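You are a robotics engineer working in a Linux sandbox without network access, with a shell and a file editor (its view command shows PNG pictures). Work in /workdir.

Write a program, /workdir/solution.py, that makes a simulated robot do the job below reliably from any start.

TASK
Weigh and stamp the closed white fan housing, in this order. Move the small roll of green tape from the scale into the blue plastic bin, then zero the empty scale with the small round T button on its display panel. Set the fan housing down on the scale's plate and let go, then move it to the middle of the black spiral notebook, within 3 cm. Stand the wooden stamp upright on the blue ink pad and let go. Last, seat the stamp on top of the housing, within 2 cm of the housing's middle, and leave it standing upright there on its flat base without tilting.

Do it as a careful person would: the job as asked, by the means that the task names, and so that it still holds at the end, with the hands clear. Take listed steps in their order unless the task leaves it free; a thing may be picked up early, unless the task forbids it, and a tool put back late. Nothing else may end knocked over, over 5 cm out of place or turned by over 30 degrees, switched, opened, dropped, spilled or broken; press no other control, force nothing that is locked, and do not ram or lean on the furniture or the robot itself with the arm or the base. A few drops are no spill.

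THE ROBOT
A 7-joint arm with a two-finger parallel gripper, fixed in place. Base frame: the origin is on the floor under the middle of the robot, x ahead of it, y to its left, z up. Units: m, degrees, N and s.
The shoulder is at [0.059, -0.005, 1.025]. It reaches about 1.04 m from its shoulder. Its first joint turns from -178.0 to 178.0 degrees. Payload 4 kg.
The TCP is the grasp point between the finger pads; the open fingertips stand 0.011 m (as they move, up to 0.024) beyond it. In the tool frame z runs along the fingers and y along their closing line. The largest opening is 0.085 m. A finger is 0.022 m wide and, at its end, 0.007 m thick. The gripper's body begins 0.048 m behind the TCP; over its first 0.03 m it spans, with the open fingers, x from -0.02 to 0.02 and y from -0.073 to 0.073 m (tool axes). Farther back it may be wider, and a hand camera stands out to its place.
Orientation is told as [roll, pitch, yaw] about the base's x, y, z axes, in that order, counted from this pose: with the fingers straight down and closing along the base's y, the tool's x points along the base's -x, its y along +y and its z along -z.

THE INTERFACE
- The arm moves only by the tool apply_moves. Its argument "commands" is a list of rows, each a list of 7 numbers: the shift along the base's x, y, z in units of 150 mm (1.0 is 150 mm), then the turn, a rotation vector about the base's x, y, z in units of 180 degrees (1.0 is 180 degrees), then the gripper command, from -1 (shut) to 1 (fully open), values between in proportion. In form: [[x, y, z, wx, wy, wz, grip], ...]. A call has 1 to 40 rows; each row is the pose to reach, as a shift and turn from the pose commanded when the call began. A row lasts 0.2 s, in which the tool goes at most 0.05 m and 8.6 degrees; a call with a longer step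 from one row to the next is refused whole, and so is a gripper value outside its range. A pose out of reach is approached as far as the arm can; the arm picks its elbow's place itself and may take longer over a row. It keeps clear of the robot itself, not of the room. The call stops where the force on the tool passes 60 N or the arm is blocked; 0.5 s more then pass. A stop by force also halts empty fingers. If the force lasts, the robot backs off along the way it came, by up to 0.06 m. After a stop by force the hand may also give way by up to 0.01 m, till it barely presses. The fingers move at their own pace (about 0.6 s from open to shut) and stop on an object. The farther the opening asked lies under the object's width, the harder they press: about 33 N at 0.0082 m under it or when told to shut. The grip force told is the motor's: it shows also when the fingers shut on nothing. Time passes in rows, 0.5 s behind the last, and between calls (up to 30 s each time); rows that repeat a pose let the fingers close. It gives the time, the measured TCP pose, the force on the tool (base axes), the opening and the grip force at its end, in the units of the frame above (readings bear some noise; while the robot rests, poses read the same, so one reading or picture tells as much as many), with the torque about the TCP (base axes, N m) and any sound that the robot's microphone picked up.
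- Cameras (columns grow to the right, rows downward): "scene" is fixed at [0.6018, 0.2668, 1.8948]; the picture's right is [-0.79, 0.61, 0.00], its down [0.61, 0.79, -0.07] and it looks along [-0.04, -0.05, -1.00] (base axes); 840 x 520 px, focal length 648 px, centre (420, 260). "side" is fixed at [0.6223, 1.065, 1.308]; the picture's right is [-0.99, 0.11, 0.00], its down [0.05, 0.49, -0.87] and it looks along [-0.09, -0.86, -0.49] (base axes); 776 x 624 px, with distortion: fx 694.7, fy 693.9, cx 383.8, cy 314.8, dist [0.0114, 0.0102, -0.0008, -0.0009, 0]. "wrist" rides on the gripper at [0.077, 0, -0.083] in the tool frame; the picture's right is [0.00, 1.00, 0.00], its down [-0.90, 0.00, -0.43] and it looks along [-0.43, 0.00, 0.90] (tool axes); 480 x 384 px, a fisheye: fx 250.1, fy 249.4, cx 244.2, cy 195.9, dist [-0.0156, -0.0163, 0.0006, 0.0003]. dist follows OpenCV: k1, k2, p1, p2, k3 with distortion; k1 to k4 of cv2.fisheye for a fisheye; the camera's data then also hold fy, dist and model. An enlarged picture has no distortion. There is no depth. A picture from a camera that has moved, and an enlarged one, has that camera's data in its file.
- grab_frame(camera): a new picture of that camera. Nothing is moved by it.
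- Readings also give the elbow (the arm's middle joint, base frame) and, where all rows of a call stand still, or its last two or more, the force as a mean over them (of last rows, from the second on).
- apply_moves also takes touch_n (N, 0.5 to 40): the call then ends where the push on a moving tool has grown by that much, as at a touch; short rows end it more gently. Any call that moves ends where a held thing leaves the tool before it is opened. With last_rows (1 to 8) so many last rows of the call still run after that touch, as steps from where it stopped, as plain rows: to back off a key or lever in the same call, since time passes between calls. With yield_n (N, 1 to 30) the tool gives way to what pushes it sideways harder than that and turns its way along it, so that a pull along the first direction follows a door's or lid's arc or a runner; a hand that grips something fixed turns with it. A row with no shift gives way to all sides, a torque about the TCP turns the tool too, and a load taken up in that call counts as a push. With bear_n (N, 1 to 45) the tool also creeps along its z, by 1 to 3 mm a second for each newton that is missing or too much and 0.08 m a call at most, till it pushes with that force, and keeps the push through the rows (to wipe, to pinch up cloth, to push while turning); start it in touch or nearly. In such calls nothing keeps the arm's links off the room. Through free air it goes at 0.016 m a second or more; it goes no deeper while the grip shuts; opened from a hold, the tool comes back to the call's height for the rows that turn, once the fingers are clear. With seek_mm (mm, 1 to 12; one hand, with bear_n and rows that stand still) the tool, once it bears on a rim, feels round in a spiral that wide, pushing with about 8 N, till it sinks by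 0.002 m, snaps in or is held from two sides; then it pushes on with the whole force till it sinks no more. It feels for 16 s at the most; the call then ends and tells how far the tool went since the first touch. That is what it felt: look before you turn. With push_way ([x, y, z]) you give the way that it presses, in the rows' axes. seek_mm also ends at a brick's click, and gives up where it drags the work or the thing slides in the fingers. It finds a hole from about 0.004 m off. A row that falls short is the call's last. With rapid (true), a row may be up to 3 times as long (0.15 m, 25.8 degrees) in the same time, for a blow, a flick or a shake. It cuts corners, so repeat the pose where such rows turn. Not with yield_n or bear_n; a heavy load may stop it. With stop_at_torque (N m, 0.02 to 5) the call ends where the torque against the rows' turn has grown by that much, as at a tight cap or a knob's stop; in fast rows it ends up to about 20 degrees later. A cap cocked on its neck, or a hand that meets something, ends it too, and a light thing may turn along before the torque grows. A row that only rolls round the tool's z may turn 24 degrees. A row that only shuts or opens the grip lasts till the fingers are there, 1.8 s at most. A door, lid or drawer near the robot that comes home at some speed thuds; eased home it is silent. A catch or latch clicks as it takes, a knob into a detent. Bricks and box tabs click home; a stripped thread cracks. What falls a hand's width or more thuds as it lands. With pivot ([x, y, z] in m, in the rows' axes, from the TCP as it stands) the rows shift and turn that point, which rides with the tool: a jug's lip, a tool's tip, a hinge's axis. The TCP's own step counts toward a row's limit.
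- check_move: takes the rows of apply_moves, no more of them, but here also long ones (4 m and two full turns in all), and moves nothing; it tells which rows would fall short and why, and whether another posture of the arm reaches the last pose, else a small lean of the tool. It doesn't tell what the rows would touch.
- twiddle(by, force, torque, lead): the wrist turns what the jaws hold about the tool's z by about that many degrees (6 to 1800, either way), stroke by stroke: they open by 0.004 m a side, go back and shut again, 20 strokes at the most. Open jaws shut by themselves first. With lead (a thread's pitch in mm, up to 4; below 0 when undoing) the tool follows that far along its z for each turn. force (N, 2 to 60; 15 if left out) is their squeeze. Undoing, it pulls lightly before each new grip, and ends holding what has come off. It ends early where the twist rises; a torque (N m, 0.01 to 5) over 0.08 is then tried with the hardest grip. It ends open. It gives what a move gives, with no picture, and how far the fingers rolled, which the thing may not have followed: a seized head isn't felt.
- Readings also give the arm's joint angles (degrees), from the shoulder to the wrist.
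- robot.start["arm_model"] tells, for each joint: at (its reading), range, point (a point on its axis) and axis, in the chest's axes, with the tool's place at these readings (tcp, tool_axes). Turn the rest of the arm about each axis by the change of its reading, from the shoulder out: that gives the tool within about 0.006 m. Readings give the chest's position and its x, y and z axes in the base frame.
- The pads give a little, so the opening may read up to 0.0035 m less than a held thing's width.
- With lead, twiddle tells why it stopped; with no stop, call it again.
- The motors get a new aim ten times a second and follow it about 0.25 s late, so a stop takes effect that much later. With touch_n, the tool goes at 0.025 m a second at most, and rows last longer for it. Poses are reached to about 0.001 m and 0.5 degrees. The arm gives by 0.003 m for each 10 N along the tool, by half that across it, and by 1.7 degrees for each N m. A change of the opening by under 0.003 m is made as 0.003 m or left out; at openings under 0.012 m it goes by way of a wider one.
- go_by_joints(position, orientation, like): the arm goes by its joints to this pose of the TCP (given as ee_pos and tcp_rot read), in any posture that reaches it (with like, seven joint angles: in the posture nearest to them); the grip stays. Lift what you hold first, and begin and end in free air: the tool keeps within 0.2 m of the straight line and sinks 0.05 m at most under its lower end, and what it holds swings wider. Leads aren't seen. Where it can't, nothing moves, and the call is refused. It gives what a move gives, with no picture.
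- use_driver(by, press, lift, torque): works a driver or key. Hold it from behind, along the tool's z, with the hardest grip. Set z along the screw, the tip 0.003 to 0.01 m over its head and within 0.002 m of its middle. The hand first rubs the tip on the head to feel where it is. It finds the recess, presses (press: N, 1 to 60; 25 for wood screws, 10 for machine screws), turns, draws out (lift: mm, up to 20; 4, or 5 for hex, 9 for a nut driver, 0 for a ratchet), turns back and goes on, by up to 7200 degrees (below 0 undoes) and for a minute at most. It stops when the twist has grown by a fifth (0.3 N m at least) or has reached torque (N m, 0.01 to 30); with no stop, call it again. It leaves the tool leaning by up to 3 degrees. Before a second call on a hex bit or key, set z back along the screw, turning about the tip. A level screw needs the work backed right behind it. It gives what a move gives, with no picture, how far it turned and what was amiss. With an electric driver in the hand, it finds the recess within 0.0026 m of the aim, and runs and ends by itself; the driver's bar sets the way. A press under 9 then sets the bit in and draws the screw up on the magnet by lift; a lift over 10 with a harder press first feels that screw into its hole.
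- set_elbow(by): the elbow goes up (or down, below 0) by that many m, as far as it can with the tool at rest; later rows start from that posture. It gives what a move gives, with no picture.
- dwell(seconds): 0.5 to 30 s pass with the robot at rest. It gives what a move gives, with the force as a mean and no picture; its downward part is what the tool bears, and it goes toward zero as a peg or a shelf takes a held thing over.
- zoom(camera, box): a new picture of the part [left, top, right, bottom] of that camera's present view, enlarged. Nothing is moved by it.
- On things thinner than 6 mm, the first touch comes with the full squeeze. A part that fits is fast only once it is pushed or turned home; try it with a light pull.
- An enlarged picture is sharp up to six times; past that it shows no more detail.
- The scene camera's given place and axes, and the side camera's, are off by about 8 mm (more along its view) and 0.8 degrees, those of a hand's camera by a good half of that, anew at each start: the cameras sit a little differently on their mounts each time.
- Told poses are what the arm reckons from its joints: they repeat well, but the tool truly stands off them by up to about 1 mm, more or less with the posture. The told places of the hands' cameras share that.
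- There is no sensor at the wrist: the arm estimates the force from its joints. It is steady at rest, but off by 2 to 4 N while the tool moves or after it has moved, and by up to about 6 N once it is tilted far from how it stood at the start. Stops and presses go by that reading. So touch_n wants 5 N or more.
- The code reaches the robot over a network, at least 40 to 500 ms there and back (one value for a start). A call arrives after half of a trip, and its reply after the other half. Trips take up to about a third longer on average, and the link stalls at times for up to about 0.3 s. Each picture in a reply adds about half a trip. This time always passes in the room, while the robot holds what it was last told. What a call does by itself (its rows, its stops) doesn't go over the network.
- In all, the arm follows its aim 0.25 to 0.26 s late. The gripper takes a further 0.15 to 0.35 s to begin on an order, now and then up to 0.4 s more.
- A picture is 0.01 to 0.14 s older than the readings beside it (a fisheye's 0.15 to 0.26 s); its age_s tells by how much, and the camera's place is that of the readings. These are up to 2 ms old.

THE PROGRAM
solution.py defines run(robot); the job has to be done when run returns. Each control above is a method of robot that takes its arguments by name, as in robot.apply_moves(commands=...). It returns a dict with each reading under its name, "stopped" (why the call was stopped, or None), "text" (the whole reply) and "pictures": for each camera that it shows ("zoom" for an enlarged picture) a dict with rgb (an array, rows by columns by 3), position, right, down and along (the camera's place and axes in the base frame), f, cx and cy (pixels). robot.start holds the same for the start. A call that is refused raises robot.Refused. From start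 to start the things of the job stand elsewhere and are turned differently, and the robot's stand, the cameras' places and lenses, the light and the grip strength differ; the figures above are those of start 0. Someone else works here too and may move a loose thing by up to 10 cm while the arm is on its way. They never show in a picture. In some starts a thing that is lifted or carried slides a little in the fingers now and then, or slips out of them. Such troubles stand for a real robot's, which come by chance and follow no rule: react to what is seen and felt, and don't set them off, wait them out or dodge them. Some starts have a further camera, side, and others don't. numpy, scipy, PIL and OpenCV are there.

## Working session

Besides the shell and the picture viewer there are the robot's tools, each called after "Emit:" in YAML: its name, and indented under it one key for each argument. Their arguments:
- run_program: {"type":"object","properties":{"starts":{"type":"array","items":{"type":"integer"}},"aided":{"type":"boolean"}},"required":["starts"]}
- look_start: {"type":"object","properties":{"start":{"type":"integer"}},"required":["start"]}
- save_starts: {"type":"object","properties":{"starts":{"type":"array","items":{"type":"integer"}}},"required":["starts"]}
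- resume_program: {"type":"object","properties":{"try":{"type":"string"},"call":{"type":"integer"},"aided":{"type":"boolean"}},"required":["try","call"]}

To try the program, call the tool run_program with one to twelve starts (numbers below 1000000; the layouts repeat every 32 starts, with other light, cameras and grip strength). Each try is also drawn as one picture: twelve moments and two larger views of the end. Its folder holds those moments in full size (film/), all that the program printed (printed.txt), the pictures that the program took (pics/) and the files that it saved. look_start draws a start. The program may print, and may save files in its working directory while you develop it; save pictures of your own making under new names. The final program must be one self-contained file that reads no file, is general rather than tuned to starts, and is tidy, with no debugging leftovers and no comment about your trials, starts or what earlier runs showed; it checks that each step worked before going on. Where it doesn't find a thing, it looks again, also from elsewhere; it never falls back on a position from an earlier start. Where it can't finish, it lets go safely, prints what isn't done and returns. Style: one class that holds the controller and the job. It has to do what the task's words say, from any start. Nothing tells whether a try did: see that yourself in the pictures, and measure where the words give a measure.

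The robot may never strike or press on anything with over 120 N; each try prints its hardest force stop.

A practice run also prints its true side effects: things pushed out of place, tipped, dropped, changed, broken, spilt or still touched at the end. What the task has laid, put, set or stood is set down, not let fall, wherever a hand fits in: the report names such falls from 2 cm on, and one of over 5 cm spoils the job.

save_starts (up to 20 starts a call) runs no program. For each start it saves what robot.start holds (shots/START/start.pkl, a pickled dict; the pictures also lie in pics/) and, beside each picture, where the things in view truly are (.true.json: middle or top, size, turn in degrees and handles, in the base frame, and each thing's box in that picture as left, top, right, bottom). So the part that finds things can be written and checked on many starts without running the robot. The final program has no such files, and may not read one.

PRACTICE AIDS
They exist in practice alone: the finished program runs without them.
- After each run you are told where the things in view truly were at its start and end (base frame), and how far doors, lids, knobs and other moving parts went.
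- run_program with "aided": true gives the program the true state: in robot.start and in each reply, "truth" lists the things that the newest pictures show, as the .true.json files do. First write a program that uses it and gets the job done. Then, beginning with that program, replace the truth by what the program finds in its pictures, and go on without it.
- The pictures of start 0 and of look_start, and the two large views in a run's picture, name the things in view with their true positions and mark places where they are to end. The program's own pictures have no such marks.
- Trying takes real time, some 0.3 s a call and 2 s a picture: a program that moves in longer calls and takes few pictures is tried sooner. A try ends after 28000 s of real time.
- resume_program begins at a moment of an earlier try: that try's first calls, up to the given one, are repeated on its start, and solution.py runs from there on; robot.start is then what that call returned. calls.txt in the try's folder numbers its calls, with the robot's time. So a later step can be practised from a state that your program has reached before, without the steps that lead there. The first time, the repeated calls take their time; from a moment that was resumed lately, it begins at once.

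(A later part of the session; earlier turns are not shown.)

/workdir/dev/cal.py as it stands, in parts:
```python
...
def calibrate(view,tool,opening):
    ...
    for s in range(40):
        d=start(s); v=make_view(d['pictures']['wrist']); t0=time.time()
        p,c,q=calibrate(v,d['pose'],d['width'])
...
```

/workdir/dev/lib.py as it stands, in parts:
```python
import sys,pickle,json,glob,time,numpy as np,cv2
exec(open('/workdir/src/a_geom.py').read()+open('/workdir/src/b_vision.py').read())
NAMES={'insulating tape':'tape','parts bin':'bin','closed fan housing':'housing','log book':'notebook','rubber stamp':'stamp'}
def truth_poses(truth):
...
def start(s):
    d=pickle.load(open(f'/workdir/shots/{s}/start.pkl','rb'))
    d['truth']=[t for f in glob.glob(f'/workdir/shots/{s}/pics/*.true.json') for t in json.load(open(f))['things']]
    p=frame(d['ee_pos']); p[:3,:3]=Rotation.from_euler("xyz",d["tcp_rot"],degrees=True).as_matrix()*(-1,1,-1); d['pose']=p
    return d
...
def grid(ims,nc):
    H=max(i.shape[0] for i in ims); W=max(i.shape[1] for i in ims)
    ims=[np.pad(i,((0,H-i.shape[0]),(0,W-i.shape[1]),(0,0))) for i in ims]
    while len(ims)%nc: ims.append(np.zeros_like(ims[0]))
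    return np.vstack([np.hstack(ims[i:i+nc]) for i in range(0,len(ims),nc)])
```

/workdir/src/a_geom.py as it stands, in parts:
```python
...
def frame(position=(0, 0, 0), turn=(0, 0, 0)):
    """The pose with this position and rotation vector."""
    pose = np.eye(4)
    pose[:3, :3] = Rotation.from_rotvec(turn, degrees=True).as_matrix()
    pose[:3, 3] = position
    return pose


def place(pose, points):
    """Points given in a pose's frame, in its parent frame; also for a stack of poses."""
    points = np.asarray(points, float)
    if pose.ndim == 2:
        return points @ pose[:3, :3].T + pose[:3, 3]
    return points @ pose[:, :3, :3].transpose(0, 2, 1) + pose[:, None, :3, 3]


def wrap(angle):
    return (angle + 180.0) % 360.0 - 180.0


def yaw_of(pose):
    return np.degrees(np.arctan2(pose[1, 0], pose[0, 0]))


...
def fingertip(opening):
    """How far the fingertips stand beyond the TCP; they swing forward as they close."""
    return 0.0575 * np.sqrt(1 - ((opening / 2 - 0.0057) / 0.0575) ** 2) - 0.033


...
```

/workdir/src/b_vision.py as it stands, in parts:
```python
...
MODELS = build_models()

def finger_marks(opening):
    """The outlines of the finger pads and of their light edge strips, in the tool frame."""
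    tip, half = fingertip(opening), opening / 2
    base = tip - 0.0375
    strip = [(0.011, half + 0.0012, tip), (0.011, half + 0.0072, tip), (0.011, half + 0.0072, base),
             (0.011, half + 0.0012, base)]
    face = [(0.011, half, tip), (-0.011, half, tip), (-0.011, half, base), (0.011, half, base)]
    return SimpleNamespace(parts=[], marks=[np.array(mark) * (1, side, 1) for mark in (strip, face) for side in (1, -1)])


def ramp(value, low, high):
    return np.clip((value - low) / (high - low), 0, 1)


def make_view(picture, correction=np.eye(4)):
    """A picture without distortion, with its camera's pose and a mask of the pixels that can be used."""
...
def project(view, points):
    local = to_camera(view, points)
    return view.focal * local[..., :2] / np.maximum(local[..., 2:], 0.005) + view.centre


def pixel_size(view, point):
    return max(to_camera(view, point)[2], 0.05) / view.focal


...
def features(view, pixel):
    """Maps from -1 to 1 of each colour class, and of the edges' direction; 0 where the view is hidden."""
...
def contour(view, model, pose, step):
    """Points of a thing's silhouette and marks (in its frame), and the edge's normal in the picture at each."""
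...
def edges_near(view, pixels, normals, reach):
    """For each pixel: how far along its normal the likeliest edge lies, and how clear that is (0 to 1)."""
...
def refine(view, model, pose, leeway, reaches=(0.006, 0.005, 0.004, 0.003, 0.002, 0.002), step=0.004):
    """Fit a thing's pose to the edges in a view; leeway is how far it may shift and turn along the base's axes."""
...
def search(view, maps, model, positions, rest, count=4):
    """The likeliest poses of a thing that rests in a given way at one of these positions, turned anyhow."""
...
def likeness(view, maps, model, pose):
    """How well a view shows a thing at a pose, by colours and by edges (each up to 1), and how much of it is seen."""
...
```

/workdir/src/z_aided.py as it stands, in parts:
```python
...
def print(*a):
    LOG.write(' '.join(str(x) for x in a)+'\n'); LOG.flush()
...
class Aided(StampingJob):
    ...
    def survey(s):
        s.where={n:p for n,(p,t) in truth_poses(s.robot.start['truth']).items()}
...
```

View /workdir/dev/m.png

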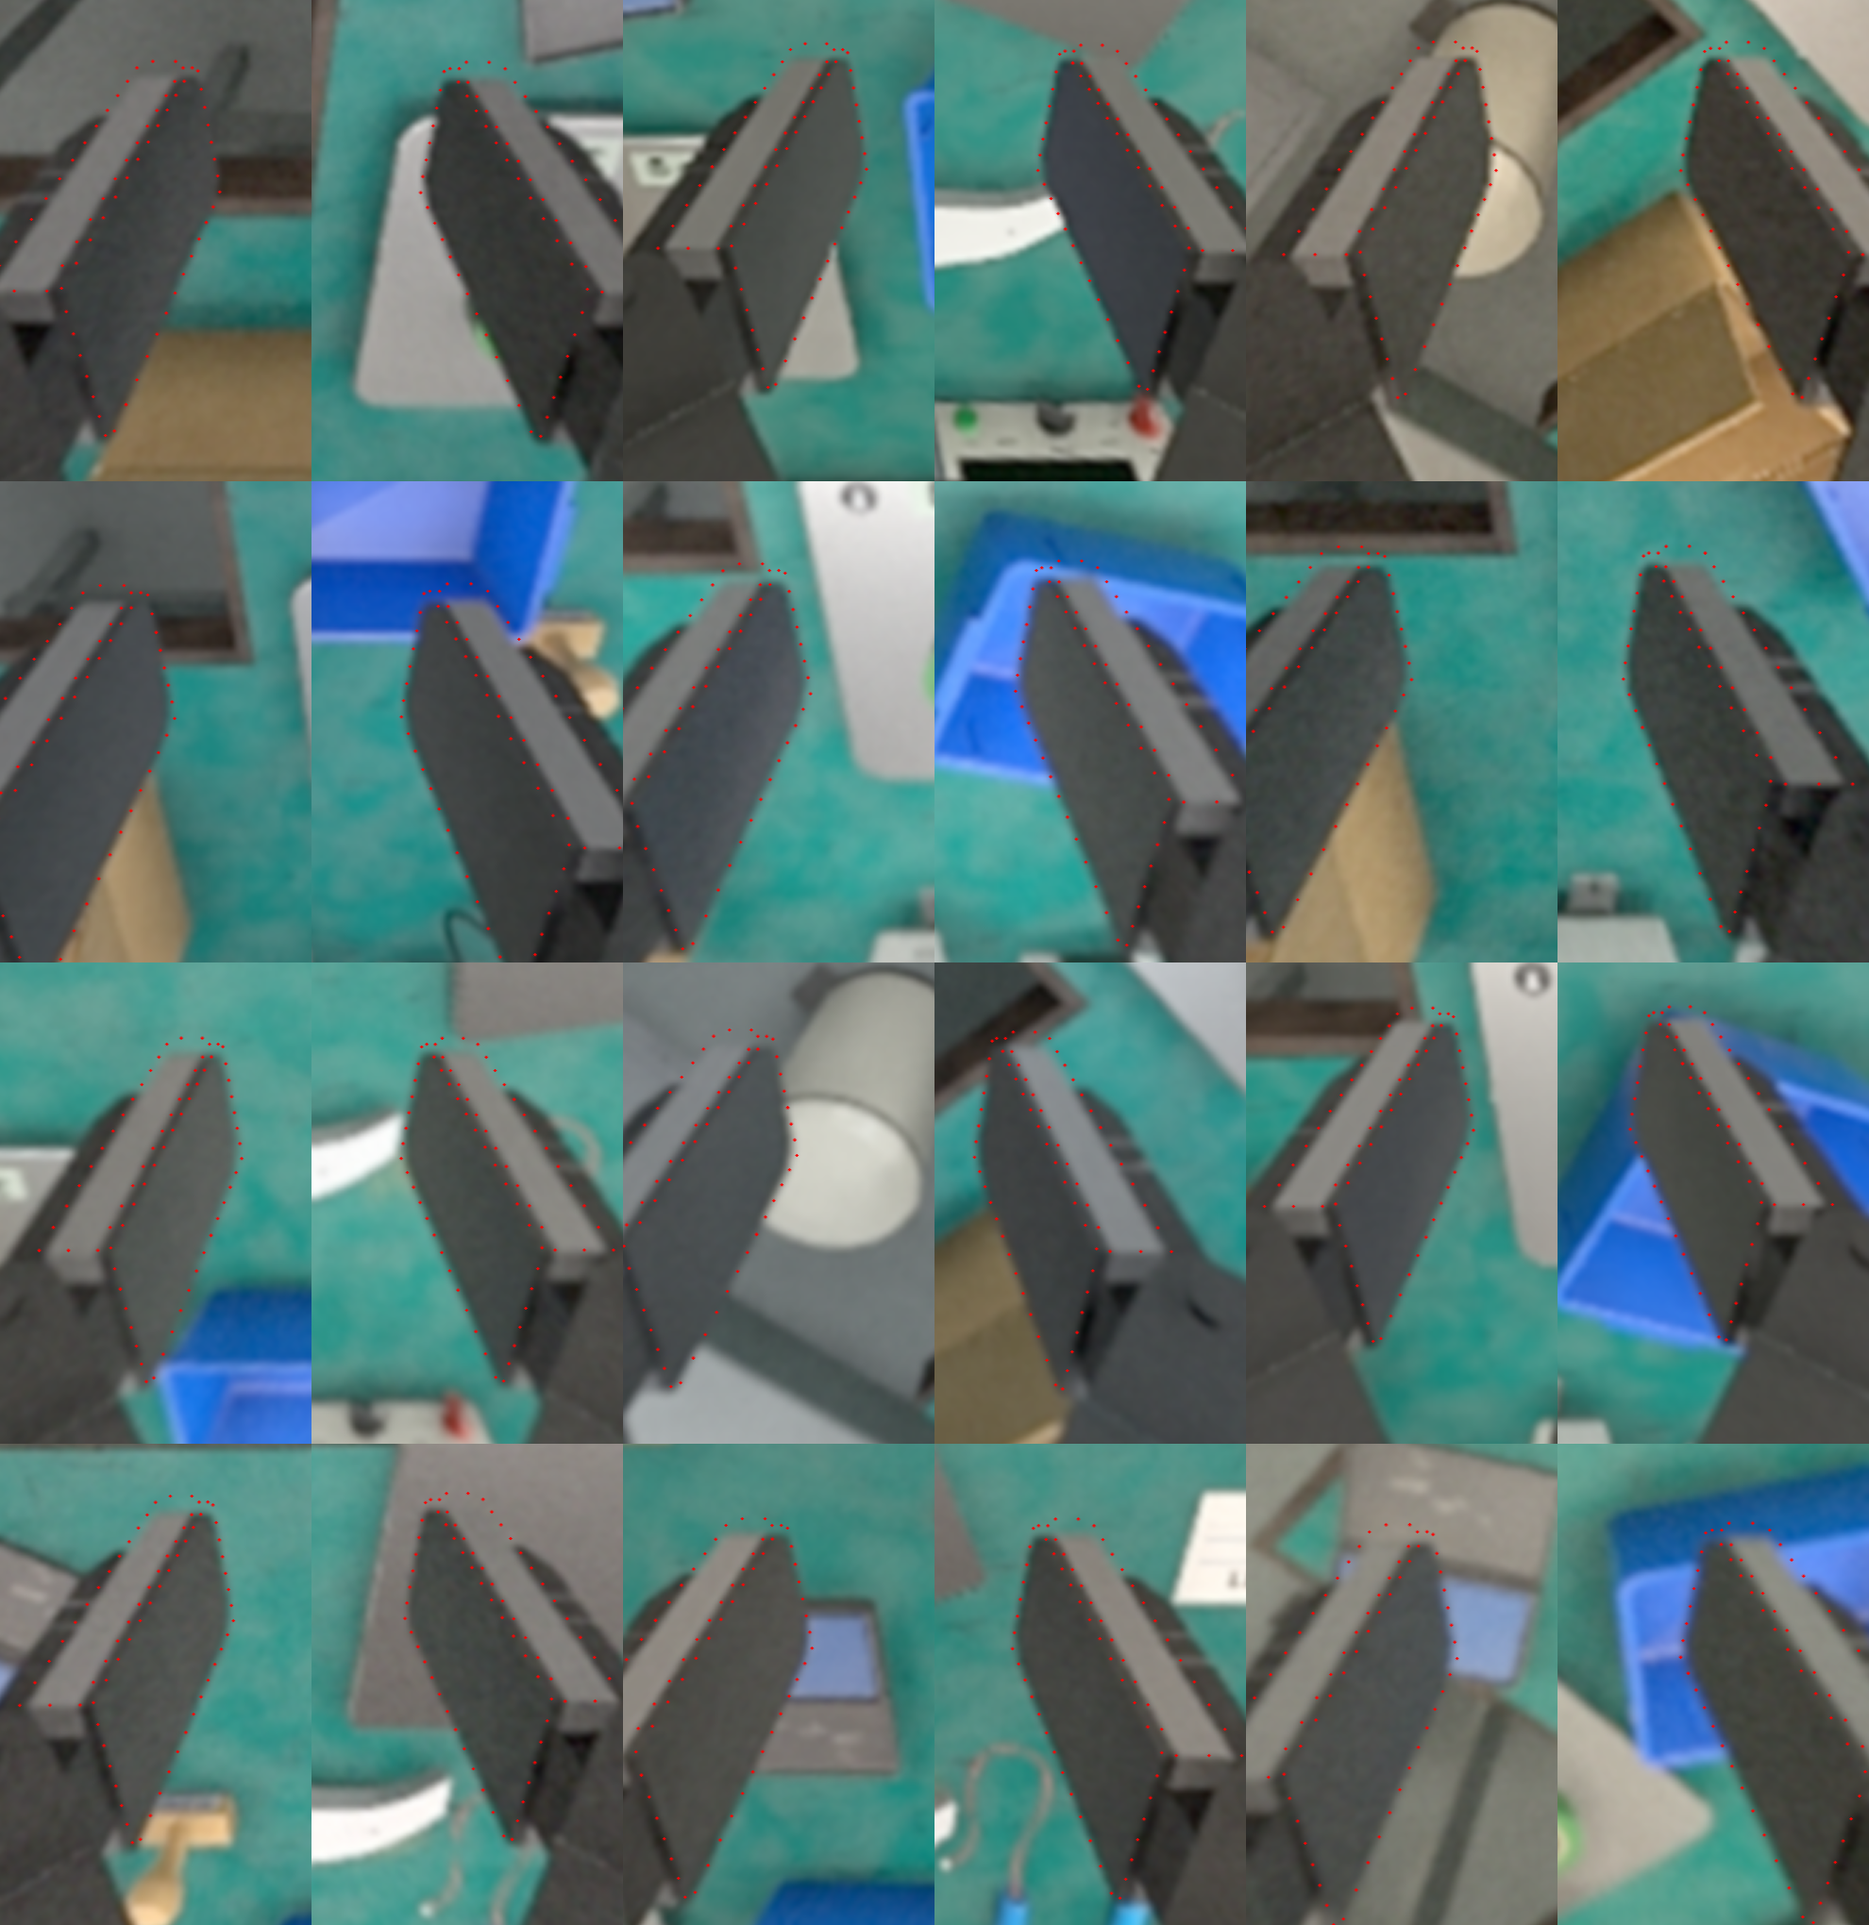

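```bash
cd /workdir && python - <<'E'
import re
s=open('src/b_vision.py').read()
a=s.index('def finger_marks'); b=s.index('def ramp')
s=s[:a]+'''def finger_marks(opening):
    """The outlines of the finger pads and of their light edge strips, in the tool frame."""
    strip = [(0.011, 0.0015, -0.002), (0.011, 0.0072, -0.002), (0.011, 0.0072, -0.0375), (0.011, 0.0015, -0.0375)]
    face = [(0.009, 0, 0), (-0.009, 0, 0), (-0.011, 0, -0.002), (-0.011, 0, -0.0375), (0.011, 0.0015, -0.0375),
            (0.011, 0.0015, -0.002)]
    return SimpleNamespace(parts=[], marks=[np.add(mark, (0, opening / 2, fingertip(opening))) * (1, side, 1)
                                            for mark in (strip, face) for side in (1, -1)])


'''+s[b:]
open('src/b_vision.py','w').write(s)
E
python - <<'E'
__name__='x'
exec(open('/workdir/dev/cal.py').read())
O=[];C=[];R=[]
for s in range(40):
    d=start(s); v=make_view(d['pictures']['wrist']); p,c,q=calibrate(v,d['pose'],0.0853); m=finger_marks(0.0853)
    R.append([*c[:3,3]*1000,*Rotation.from_matrix(c[:3,:3]).as_rotvec(degrees=True),q])
    pts,n=contour(v,m,p,0.003); o,cl=edges_near(v,project(v,place(p,pts)),n,3); O.append(o); C.append(cl)
O=np.array(O);C=np.array(C)
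np.set_printoptions(suppress=True,linewidth=200)
print(np.mean(R,0).round(2),np.std(R,0).round(2))
for i in range(len(pts)):
    if pts[i,1]>0: print((pts[i]*1000).round(1),n[i].round(1),np.median(O[:,i]).round(2),O[:,i].std().round(2),C[:,i].mean().round(2))
E
```

```text
[ 0.16 -0.52 -0.28 -0.01  0.03  0.02  0.81] [2.64 2.81 5.09 0.04 0.1  0.11 0.03]
[11.  45.7  9.1] [ 0. -1.] -1.76 1.08 0.81
[11.  48.7  9.1] [ 0. -1.] -1.73 0.94 0.78
[11.  49.8  7.1] [ 0.8 -0.6] -1.31 0.44 0.79
[11.  49.8  4.1] [ 0.8 -0.6] -1.31 0.83 0.81
[11.  49.8  1. ] [ 0.8 -0.6] -1.12 0.52 0.8
[11.  49.8 -2. ] [ 0.8 -0.6] -1.2 0.58 0.94
[11.  49.8 -5.1] [ 0.8 -0.6] -1.22 0.25 0.95
[11.  49.8 -8.1] [ 0.8 -0.6] -1.28 0.25 0.95
[ 11.   49.8 -11.2] [ 0.8 -0.6] -1.42 0.28 0.93
[ 11.   49.8 -14.2] [ 0.8 -0.6] -1.43 0.27 0.93
[ 11.   49.8 -17.3] [ 0.8 -0.6] -1.38 0.26 0.95
[ 11.   49.8 -20.3] [ 0.8 -0.6] -1.53 0.29 0.95
[ 11.   49.8 -23.4] [ 0.8 -0.6] -1.65 0.31 0.95
[ 11.   49.8 -26.4] [ 0.8 -0.6] -1.06 1.05 0.23
[ 11.   46.8 -26.4] [-0.  1.] -0.25 0.65 0.89
[ 11.   44.2 -26. ] [-0.9  0.5] 0.06 0.42 0.93
[ 11.   44.2 -23. ] [-0.9  0.5] 0.02 0.15 0.94
[ 11.   44.2 -19.9] [-0.9  0.5] -0.0 0.11 0.94
[ 11.   44.2 -16.9] [-0.9  0.5] -0.02 0.1 0.94
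[ 11.   44.2 -13.8] [-0.9  0.5] -0.02 0.09 0.94
[ 11.   44.2 -10.8] [-0.9  0.5] -0.01 0.1 0.94
[11.  44.2 -7.7] [-0.9  0.5] -0.02 0.09 0.94
[11.  44.2 -4.7] [-0.9  0.5] -0.01 0.09 0.94
[11.  44.2 -1.6] [-0.9  0.5] -0.04 0.11 0.94
[11.  44.2  1.4] [-0.9  0.5] 0.0 0.13 0.94
[11.  44.2  4.5] [-0.9  0.5] 0.03 0.15 0.94
[11.  44.2  7.5] [-0.9  0.5] 0.39 0.68 0.88
[ 7.5 42.6 11.1] [1.  0.2] 0.19 0.46 0.87
[ 4.5 42.6 11.1] [1.  0.2] -0.1 0.32 0.89
[ 1.5 42.6 11.1] [1.  0.2] -0.1 0.36 0.91
[-1.5 42.6 11.1] [1.  0.2] -0.07 0.33 0.92
[-4.5 42.6 11.1] [1.  0.2] -0.06 0.43 0.93
[-7.5 42.6 11.1] [1.  0.2] 0.08 0.52 0.93
[-10.1  42.6  10. ] [ 1.  -0.1] 0.62 0.32 0.94
[-11.   42.6   7.4] [ 0.9 -0.4] 0.34 0.31 0.93
[-11.   42.6   4.4] [ 0.9 -0.4] 0.18 0.33 0.94
[-11.   42.6   1.4] [ 0.9 -0.4] 0.15 0.35 0.93
[-11.   42.6  -1.6] [ 0.9 -0.4] 0.18 0.27 0.92
[-11.   42.6  -4.6] [ 0.9 -0.4] 0.17 0.28 0.93
[-11.   42.6  -7.6] [ 0.9 -0.4] 0.17 0.29 0.93
[-11.   42.6 -10.6] [ 0.9 -0.4] 0.24 0.65 0.92
[-11.   42.6 -13.6] [ 0.9 -0.4] 0.18 0.27 0.94
[-11.   42.6 -16.6] [ 0.9 -0.4] 0.2 0.3 0.92
[-11.   42.6 -19.6] [ 0.9 -0.4] 0.16 1.01 0.86
[-11.   42.6 -22.7] [ 0.9 -0.4] 0.25 0.26 0.93
[-11.   42.6 -25.7] [ 0.9 -0.4] 0.34 0.53 0.84
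[ -8.8  42.8 -26.4] [-0.9 -0.4] -3.06 1.99 0.3
[ -5.8  43.  -26.4] [-0.9 -0.4] 1.01 1.66 0.35
[ -2.8  43.2 -26.4] [-0.9 -0.4] 2.18 1.08 0.58
[  0.2  43.4 -26.4] [-0.9 -0.4] 2.78 1.92 0.55
[  3.2  43.6 -26.4] [-0.9 -0.4] -1.18 1.85 0.31
[  6.2  43.8 -26.4] [-0.9 -0.4] -0.81 1.37 0.23
[  9.2  44.  -26.4] [-0.9 -0.4] 0.03 0.6 0.81
[ 11.   44.2 -25.3] [-0.9  0.5] 0.0 0.16 0.94
[ 11.   44.2 -22.3] [-0.9  0.5] -0.04 0.13 0.94
[ 11.   44.2 -19.3] [-0.9  0.5] -0.05 0.1 0.94
[ 11.   44.2 -16.3] [-0.9  0.5] -0.03 0.1 0.94
[ 11.   44.2 -13.3] [-0.9  0.5] -0.02 0.09 0.94
[ 11.   44.2 -10.3] [-0.9  0.5] 0.01 0.11 0.94
[11.  44.2 -7.3] [-0.9  0.5] -0.01 0.09 0.94
[11.  44.2 -4.3] [-0.9  0.5] -0.01 0.09 0.94
[11.  44.2 -1.3] [-0.9  0.5] -0.03 0.11 0.94
[11.  44.2  1.8] [-0.9  0.5] 0.02 0.13 0.94
[11.  44.2  4.8] [-0.9  0.5] 0.03 0.16 0.94
[11.  44.2  7.8] [-0.9  0.5] 0.55 0.74 0.87
[ 9.9 43.4 10.1] [0.2 1. ] 1.31 0.6 0.9
```

```bash
cd /workdir && sed -i 's/strip = \[(0.011, 0.0015, -0.002), (0.011, 0.0072, -0.002), (0.011, 0.0072, -0.0375)/strip = [(0.011, 0.0015, -0.003), (0.011, 0.0066, -0.003), (0.011, 0.0066, -0.0375)/' src/b_vision.py && cat > dev/survey.py <<'E'
exec(open('/workdir/dev/lib.py').read())
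np.set_printoptions(suppress=True,linewidth=200)
def lattice(centre,radius,z,step):
    a=np.arange(-radius,radius+1e-6,step); g=np.array(np.meshgrid(a,a)).reshape(2,-1).T
    g=g[np.linalg.norm(g,axis=1)<=radius]+centre[:2]
    return np.column_stack([g,np.full(len(g),z)])
if __name__=='__main__':
  for s in map(int,sys.argv[1:]):
    d=start(s); T=truth_poses(d['truth']); v=make_view(d['pictures']['scene']); t0=time.time()
    maps=features(v,pixel_size(v,np.array([0.55,0.2,0.76]))); out=[]
    for n,m in MODELS.items():
        pos=lattice(np.array([0.06,0,0]),0.95,0.778 if n=='tape' else 0.76,0.005); pos=pos[pos[:,0]>0]
        C=[refine(v,m,p,(0.01,0.01,0.015,0,0,8)) for p in search(v,maps,m,pos,np.eye(4))]
        Q=[likeness(v,maps,m,p) for p in C]
        ok=[np.linalg.norm(p[:2,3]-T[n][0][:2,3])<0.045 and (abs(wrap((yaw_of(p)-yaw_of(T[n][0]))*360/(180 if n=='notebook' else m.period)))<20 or n=='tape') for p in C]
        good=max([q for q,o in zip(Q,ok) if o],key=lambda q:q[0]+q[1],default=(0,0,0)); bad=max([q for q,o in zip(Q,ok) if not o],key=lambda q:q[0]+q[1],default=(0,0,0))
        out.append(f"{n[:4]} {good[0]:.2f} {good[1]:.2f}/{bad[0]:5.2f} {bad[1]:.2f}"+('!' if good[0]+good[1]<bad[0]+bad[1]+0.15 else ' '))
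    print(f'{s:2d}','|'.join(out),round(time.time()-t0,1),flush=True)
E
export OMP_NUM_THREADS=1; python dev/survey.py $(seq 0 19) > dev/a.txt & python dev/survey.py $(seq 20 39) > dev/b.txt; wait; cat dev/a.txt dev/b.txt
```

```text
 0 tape 0.95 0.88/ 0.02 0.37 |bin 0.95 0.88/ 0.47 0.51 |scal 0.94 0.90/ 0.52 0.81 |hous 0.94 0.94/ 0.53 0.37 |note 0.65 0.61/ 0.35 0.49 |pad 0.95 0.62/ 0.53 0.57 |stam 0.95 0.89/ 0.83 0.36  24.6
 1 tape 0.95 0.87/ 0.03 0.35 |bin 0.95 0.87/ 0.47 0.45 |scal 0.94 0.84/ 0.51 0.74 |hous 0.94 0.95/ 0.57 0.43 |note 0.79 0.76/ 0.34 0.50 |pad 0.95 0.75/ 0.53 0.60 |stam 0.95 0.87/ 0.87 0.47  23.4
 2 tape 0.95 0.86/ 0.08 0.37 |bin 0.95 0.88/ 0.49 0.45 |scal 0.91 0.87/ 0.47 0.77 |hous 0.95 0.96/ 0.70 0.24 |note 0.79 0.78/ 0.40 0.43 |pad 0.95 0.71/ 0.95 0.54 |stam 0.95 0.72/ 0.77 0.35  17.9
 3 tape 0.95 0.86/ 0.12 0.17 |bin 0.95 0.71/ 0.41 0.40 |scal 0.91 0.88/ 0.48 0.77 |hous 0.94 0.80/ 0.42 0.37 |note 0.71 0.85/ 0.35 0.47 |pad 0.95 0.75/ 0.95 0.47 |stam 0.95 0.64/ 0.83 0.37  23.7
 4 tape 0.95 0.90/ 0.22 0.29 |bin 0.95 0.87/ 0.71 0.47 |scal 0.84 0.77/ 0.51 0.72 |hous 0.95 0.83/ 0.71 0.50 |note 0.78 0.83/ 0.49 0.46 |pad 0.95 0.77/ 0.53 0.59 |stam 0.84 0.93/ 0.74 0.48  24.0
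 5 tape 0.95 0.89/ 0.16 0.34 |bin 0.95 0.88/ 0.45 0.47 |scal 0.87 0.80/ 0.54 0.73 |hous 0.94 0.94/ 0.56 0.43 |note 0.80 0.81/ 0.49 0.50 |pad 0.95 0.68/ 0.78 0.61 |stam 0.92 0.88/ 0.87 0.49  26.0
 6 tape 0.95 0.86/ 0.03 0.38 |bin 0.95 0.83/ 0.48 0.54 |scal 0.81 0.81/ 0.56 0.77 |hous 0.93 0.92/ 0.66 0.22 |note 0.78 0.83/ 0.36 0.55 |pad 0.95 0.68/ 0.91 0.53 |stam 0.95 0.90/ 0.80 0.49  32.8
 7 tape 0.95 0.80/ 0.15 0.17 |bin 0.95 0.89/ 0.47 0.64 |scal 0.91 0.95/ 0.51 0.85 |hous 0.93 0.88/ 0.41 0.27 |note 0.76 0.66/ 0.46 0.33 |pad 0.95 0.73/ 0.53 0.53 |stam 0.95 0.87/ 0.81 0.31  17.3
 8 tape 0.95 0.88/ 0.30 0.34 |bin 0.95 0.91/ 0.47 0.46 |scal 0.92 0.88/ 0.48 0.78 |hous 0.95 0.97/ 0.87 0.21 |note 0.68 0.85/ 0.27 0.60 |pad 0.95 0.81/ 0.92 0.53 |stam 0.95 0.77/ 0.75 0.34  27.4
 9 tape 0.95 0.87/ 0.10 0.20 |bin 0.95 0.80/ 0.49 0.50 |scal 0.92 0.87/ 0.52 0.83 |hous 0.95 0.83/ 0.60 0.22 |note 0.79 0.81/ 0.38 0.75 |pad 0.95 0.65/ 0.56 0.54 |stam 0.95 0.82/ 0.83 0.43  24.7
10 tape 0.95 0.83/ 0.14 0.29 |bin 0.95 0.89/ 0.00 0.00 |scal 0.90 0.98/ 0.47 0.87 |hous 0.93 0.93/ 0.76 0.31 |note 0.82 0.65/ 0.36 0.55 |pad 0.95 0.65/ 0.53 0.47 |stam 0.90 0.74/ 0.75 0.41  32.7
11 tape 0.95 0.89/ 0.04 0.41 |bin 0.95 0.89/ 0.57 0.30 |scal 0.86 0.89/ 0.50 0.80 |hous 0.93 0.94/ 0.74 0.19 |note 0.54 0.80/ 0.46 0.45 |pad 0.95 0.79/ 0.92 0.51 |stam 0.95 0.69/ 0.80 0.37  15.5
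12 tape 0.95 0.85/ 0.14 0.23 |bin 0.95 0.71/ 0.47 0.40 |scal 0.89 0.86/ 0.52 0.78 |hous 0.95 0.83/ 0.48 0.35 |note 0.83 0.83/ 0.48 0.38 |pad 0.95 0.75/ 0.63 0.53 |stam 0.95 0.89/ 0.83 0.46  24.3
13 tape 0.92 0.79/ 0.12 0.16 |bin 0.95 0.88/ 0.52 0.64 |scal 0.90 0.96/ 0.47 0.85 |hous 0.95 0.94/ 0.55 0.32 |note 0.76 0.77/ 0.37 0.48 |pad 0.95 0.80/ 0.53 0.51 |stam 0.95 0.88/ 0.64 0.52  21.3
14 tape 0.95 0.88/ 0.10 0.26 |bin 0.94 0.83/ 0.48 0.39 |scal 0.86 0.79/ 0.52 0.70 |hous 0.95 0.84/ 0.64 0.24 |note 0.92 0.85/ 0.38 0.60 |pad 0.95 0.65/ 0.88 0.57!|stam 0.90 0.92/ 0.77 0.44  23.6
15 tape 0.95 0.86/ 0.10 0.36 |bin 0.95 0.90/ 0.90 0.65 |scal 0.94 0.89/ 0.52 0.85 |hous 0.93 0.81/ 0.79 0.33 |note 0.85 0.80/ 0.58 0.51 |pad 0.95 0.62/ 0.53 0.45 |stam 0.95 0.83/ 0.76 0.34  22.8
16 tape 0.90 0.80/ 0.02 0.35 |bin 0.95 0.82/ 0.00 0.00 |scal 0.87 0.96/ 0.51 0.86 |hous 0.94 0.93/ 0.57 0.24 |note 0.90 0.75/ 0.58 0.25 |pad 0.95 0.80/ 0.85 0.56 |stam 0.95 0.81/ 0.79 0.38  25.8
17 tape 0.95 0.83/ 0.02 0.50 |bin 0.95 0.89/ 0.49 0.46 |scal 0.90 0.92/ 0.53 0.86 |hous 0.95 0.86/ 0.63 0.25 |note 0.76 0.73/ 0.38 0.46 |pad 0.95 0.64/ 0.53 0.49 |stam 0.93 0.89/ 0.82 0.44  28.7
18 tape 0.95 0.85/ 0.10 0.31 |bin 0.95 0.95/ 0.48 0.59 |scal 0.86 0.96/ 0.50 0.86 |hous 0.95 0.85/ 0.65 0.17 |note 0.73 0.66/ 0.32 0.42 |pad 0.95 0.76/ 0.82 0.57 |stam 0.95 0.79/ 0.83 0.33  16.0
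19 tape 0.95 0.85/ 0.15 0.19 |bin 0.95 0.87/ 0.49 0.44 |scal 0.88 0.90/ 0.49 0.79 |hous 0.94 0.97/ 0.65 0.27 |note 0.73 0.73/ 0.45 0.40 |pad 0.95 0.70/ 0.53 0.54 |stam 0.95 0.85/ 0.83 0.34  16.4
20 tape 0.95 0.89/ 0.13 0.22 |bin 0.90 0.88/ 0.47 0.43 |scal 0.87 0.82/ 0.53 0.77 |hous 0.95 0.87/ 0.63 0.36 |note 0.75 0.76/ 0.52 0.46 |pad 0.95 0.71/ 0.60 0.58 |stam 0.95 0.91/ 0.77 0.39  31.8
21 tape 0.95 0.85/ 0.03 0.39 |bin 0.95 0.88/ 0.49 0.51 |scal 0.93 0.97/ 0.51 0.86 |hous 0.95 0.89/ 0.41 0.30 |note 0.88 0.78/ 0.40 0.48 |pad 0.95 0.70/ 0.53 0.63 |stam 0.85 0.75/ 0.73 0.46  28.4
22 tape 0.95 0.86/ 0.15 0.24 |bin 0.95 0.73/ 0.49 0.51 |scal 0.80 0.79/ 0.54 0.72 |hous 0.94 0.72/ 0.80 0.32 |note 0.82 0.77/ 0.34 0.52 |pad 0.95 0.63/ 0.53 0.57 |stam 0.95 0.91/ 0.75 0.51  34.6
23 tape 0.95 0.85/ 0.14 0.33 |bin 0.95 0.83/ 0.00 0.00 |scal 0.81 0.82/ 0.41 0.72 |hous 0.93 0.81/ 0.84 0.26 |note 0.91 0.86/ 0.50 0.47 |pad 0.95 0.65/ 0.53 0.53 |stam 0.95 0.63/ 0.83 0.38  35.5
24 tape 0.95 0.78/ 0.05 0.33 |bin 0.95 0.80/ 0.47 0.42 |scal 0.85 0.83/ 0.50 0.73 |hous 0.95 0.95/ 0.75 0.19 |note 0.83 0.81/ 0.46 0.45 |pad 0.95 0.76/ 0.95 0.47 |stam 0.95 0.66/ 0.83 0.35  23.2
25 tape 0.95 0.89/ 0.15 0.31 |bin 0.95 0.91/ 0.48 0.51 |scal 0.90 0.85/ 0.54 0.76 |hous 0.94 0.94/ 0.56 0.44 |note 0.75 0.80/ 0.48 0.44 |pad 0.95 0.73/ 0.67 0.60 |stam 0.95 0.92/ 0.76 0.37  26.9
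26 tape 0.95 0.86/ 0.07 0.33 |bin 0.95 0.70/ 0.50 0.42 |scal 0.94 0.95/ 0.52 0.86 |hous 0.94 0.84/ 0.63 0.21 |note 0.75 0.76/ 0.45 0.36 |pad 0.95 0.78/ 0.53 0.56 |stam 0.95 0.64/ 0.78 0.43  22.1
27 tape 0.55 0.86/ 0.06 0.14 |bin 0.95 0.88/ 0.47 0.57 |scal 0.93 0.95/ 0.52 0.86 |hous 0.92 0.91/ 0.72 0.22 |note 0.76 0.79/ 0.50 0.45 |pad 0.95 0.76/ 0.53 0.58 |stam 0.94 0.94/ 0.74 0.31  16.0
28 tape 0.95 0.82/ 0.10 0.31 |bin 0.95 0.89/ 0.49 0.50 |scal 0.91 0.96/ 0.51 0.86 |hous 0.95 0.92/ 0.63 0.24 |note 0.72 0.66/ 0.00 0.00 |pad 0.95 0.70/ 0.84 0.62 |stam 0.95 0.82/ 0.80 0.41  28.2
29 tape 0.94 0.78/ 0.14 0.28 |bin 0.95 0.89/ 0.49 0.66 |scal 0.86 0.89/ 0.53 0.85 |hous 0.95 0.95/ 0.49 0.50 |note 0.79 0.83/ 0.41 0.48 |pad 0.95 0.77/ 0.95 0.54 |stam 0.95 0.88/ 0.68 0.43  33.7
30 tape 0.95 0.85/ 0.15 0.24 |bin 0.95 0.91/ 0.49 0.56 |scal 0.88 0.87/ 0.48 0.76 |hous 0.94 0.96/ 0.63 0.27 |note 0.74 0.75/ 0.37 0.49 |pad 0.95 0.81/ 0.88 0.53 |stam 0.00 0.00/ 0.89 0.63! 17.0
31 tape 0.95 0.88/ 0.08 0.35 |bin 0.95 0.77/ 0.47 0.49 |scal 0.84 0.82/ 0.53 0.74 |hous 0.95 0.94/ 0.60 0.24 |note 0.81 0.78/ 0.53 0.46 |pad 0.95 0.68/ 0.53 0.52 |stam 0.95 0.85/ 0.80 0.62  28.6
32 tape 0.95 0.88/ 0.14 0.27 |bin 0.95 0.75/ 0.47 0.59 |scal 0.91 0.81/ 0.52 0.75 |hous 0.95 0.86/ 0.59 0.37 |note 0.75 0.73/ 0.35 0.52 |pad 0.95 0.61/ 0.53 0.52 |stam 0.95 0.95/ 0.83 0.39  24.6
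33 tape 0.95 0.87/ 0.05 0.38 |bin 0.95 0.90/ 0.47 0.58 |scal 0.85 0.79/ 0.56 0.75 |hous 0.95 0.75/ 0.67 0.26 |note 0.64 0.85/ 0.32 0.50 |pad 0.95 0.69/ 0.53 0.59 |stam 0.65 0.92/ 0.66 0.46  30.0
34 tape 0.95 0.83/ 0.19 0.21 |bin 0.95 0.68/ 0.48 0.42 |scal 0.92 0.96/ 0.49 0.85 |hous 0.95 0.91/ 0.60 0.26 |note 0.78 0.74/ 0.37 0.48 |pad 0.95 0.77/ 0.95 0.56 |stam 0.95 0.66/ 0.83 0.44  20.2
35 tape 0.95 0.90/ 0.10 0.35 |bin 0.95 0.90/ 0.00 0.00 |scal 0.91 0.81/ 0.48 0.70 |hous 0.94 0.79/ 0.52 0.27 |note 0.70 0.69/ 0.30 0.49 |pad 0.95 0.82/ 0.95 0.56 |stam 0.89 0.80/ 0.73 0.39  20.0
36 tape 0.95 0.82/ 0.05 0.38 |bin 0.95 0.88/ 0.00 0.00 |scal 0.92 0.96/ 0.48 0.85 |hous 0.95 0.92/ 0.65 0.27 |note 0.76 0.78/ 0.33 0.48 |pad 0.95 0.76/ 0.53 0.62 |stam 0.95 0.76/ 0.76 0.41  24.7
37 tape 0.95 0.89/ 0.04 0.35 |bin 0.95 0.75/ 0.51 0.45 |scal 0.87 0.78/ 0.51 0.74 |hous 0.94 0.96/ 0.67 0.52 |note 0.65 0.82/ 0.48 0.48 |pad 0.95 0.76/ 0.71 0.64 |stam 0.90 0.67/ 0.80 0.46  25.7
38 tape 0.95 0.86/ 0.02 0.32 |bin 0.95 0.80/ 0.48 0.47 |scal 0.90 0.87/ 0.48 0.77 |hous 0.95 0.86/ 0.62 0.17 |note 0.76 0.80/ 0.38 0.53 |pad 0.95 0.77/ 0.92 0.58 |stam 0.89 0.58/ 0.85 0.45  26.4
39 tape 0.95 0.88/ 0.16 0.30 |bin 0.95 0.89/ 0.49 0.53 |scal 0.89 0.82/ 0.52 0.78 |hous 0.95 0.92/ 0.48 0.43 |note 0.77 0.82/ 0.36 0.50 |pad 0.95 0.70/ 0.53 0.54 |stam 0.93 0.86/ 0.80 0.47  29.9
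```

```bash
cd /workdir
python - <<'E'
exec(open('/workdir/dev/lib.py').read())
ims=[]
for s,n in [(30,'stamp'),(33,'stamp'),(31,'stamp'),(38,'stamp'),(27,'tape'),(14,'pad'),(2,'pad'),(11,'notebook'),(3,'stamp'),(3,'pad'),(22,'housing'),(15,'bin')]:
    d=start(s); T=truth_poses(d['truth']); v=make_view(d['pictures']['scene'])
    u=project(v,T[n][0][:3,3]).astype(int); im=np.pad(d['pictures']['scene']['rgb'][:,:,::-1],((100,100),(100,100),(0,0)))
    r=70 if n in('stamp','tape') else 100
    im=cv2.resize(im[u[1]+100-r:u[1]+100+r,u[0]+100-r:u[0]+100+r],(400,400),interpolation=cv2.INTER_CUBIC); cv2.putText(im,f'{s} {n}',(5,20),0,0.7,(0,255,255),2); ims.append(im)
    hsv=cv2.cvtColor(v.rgb,cv2.COLOR_RGB2HSV)
cv2.imwrite('dev/m.png',grid(ims,4))
E
```

```text
(no output)
```

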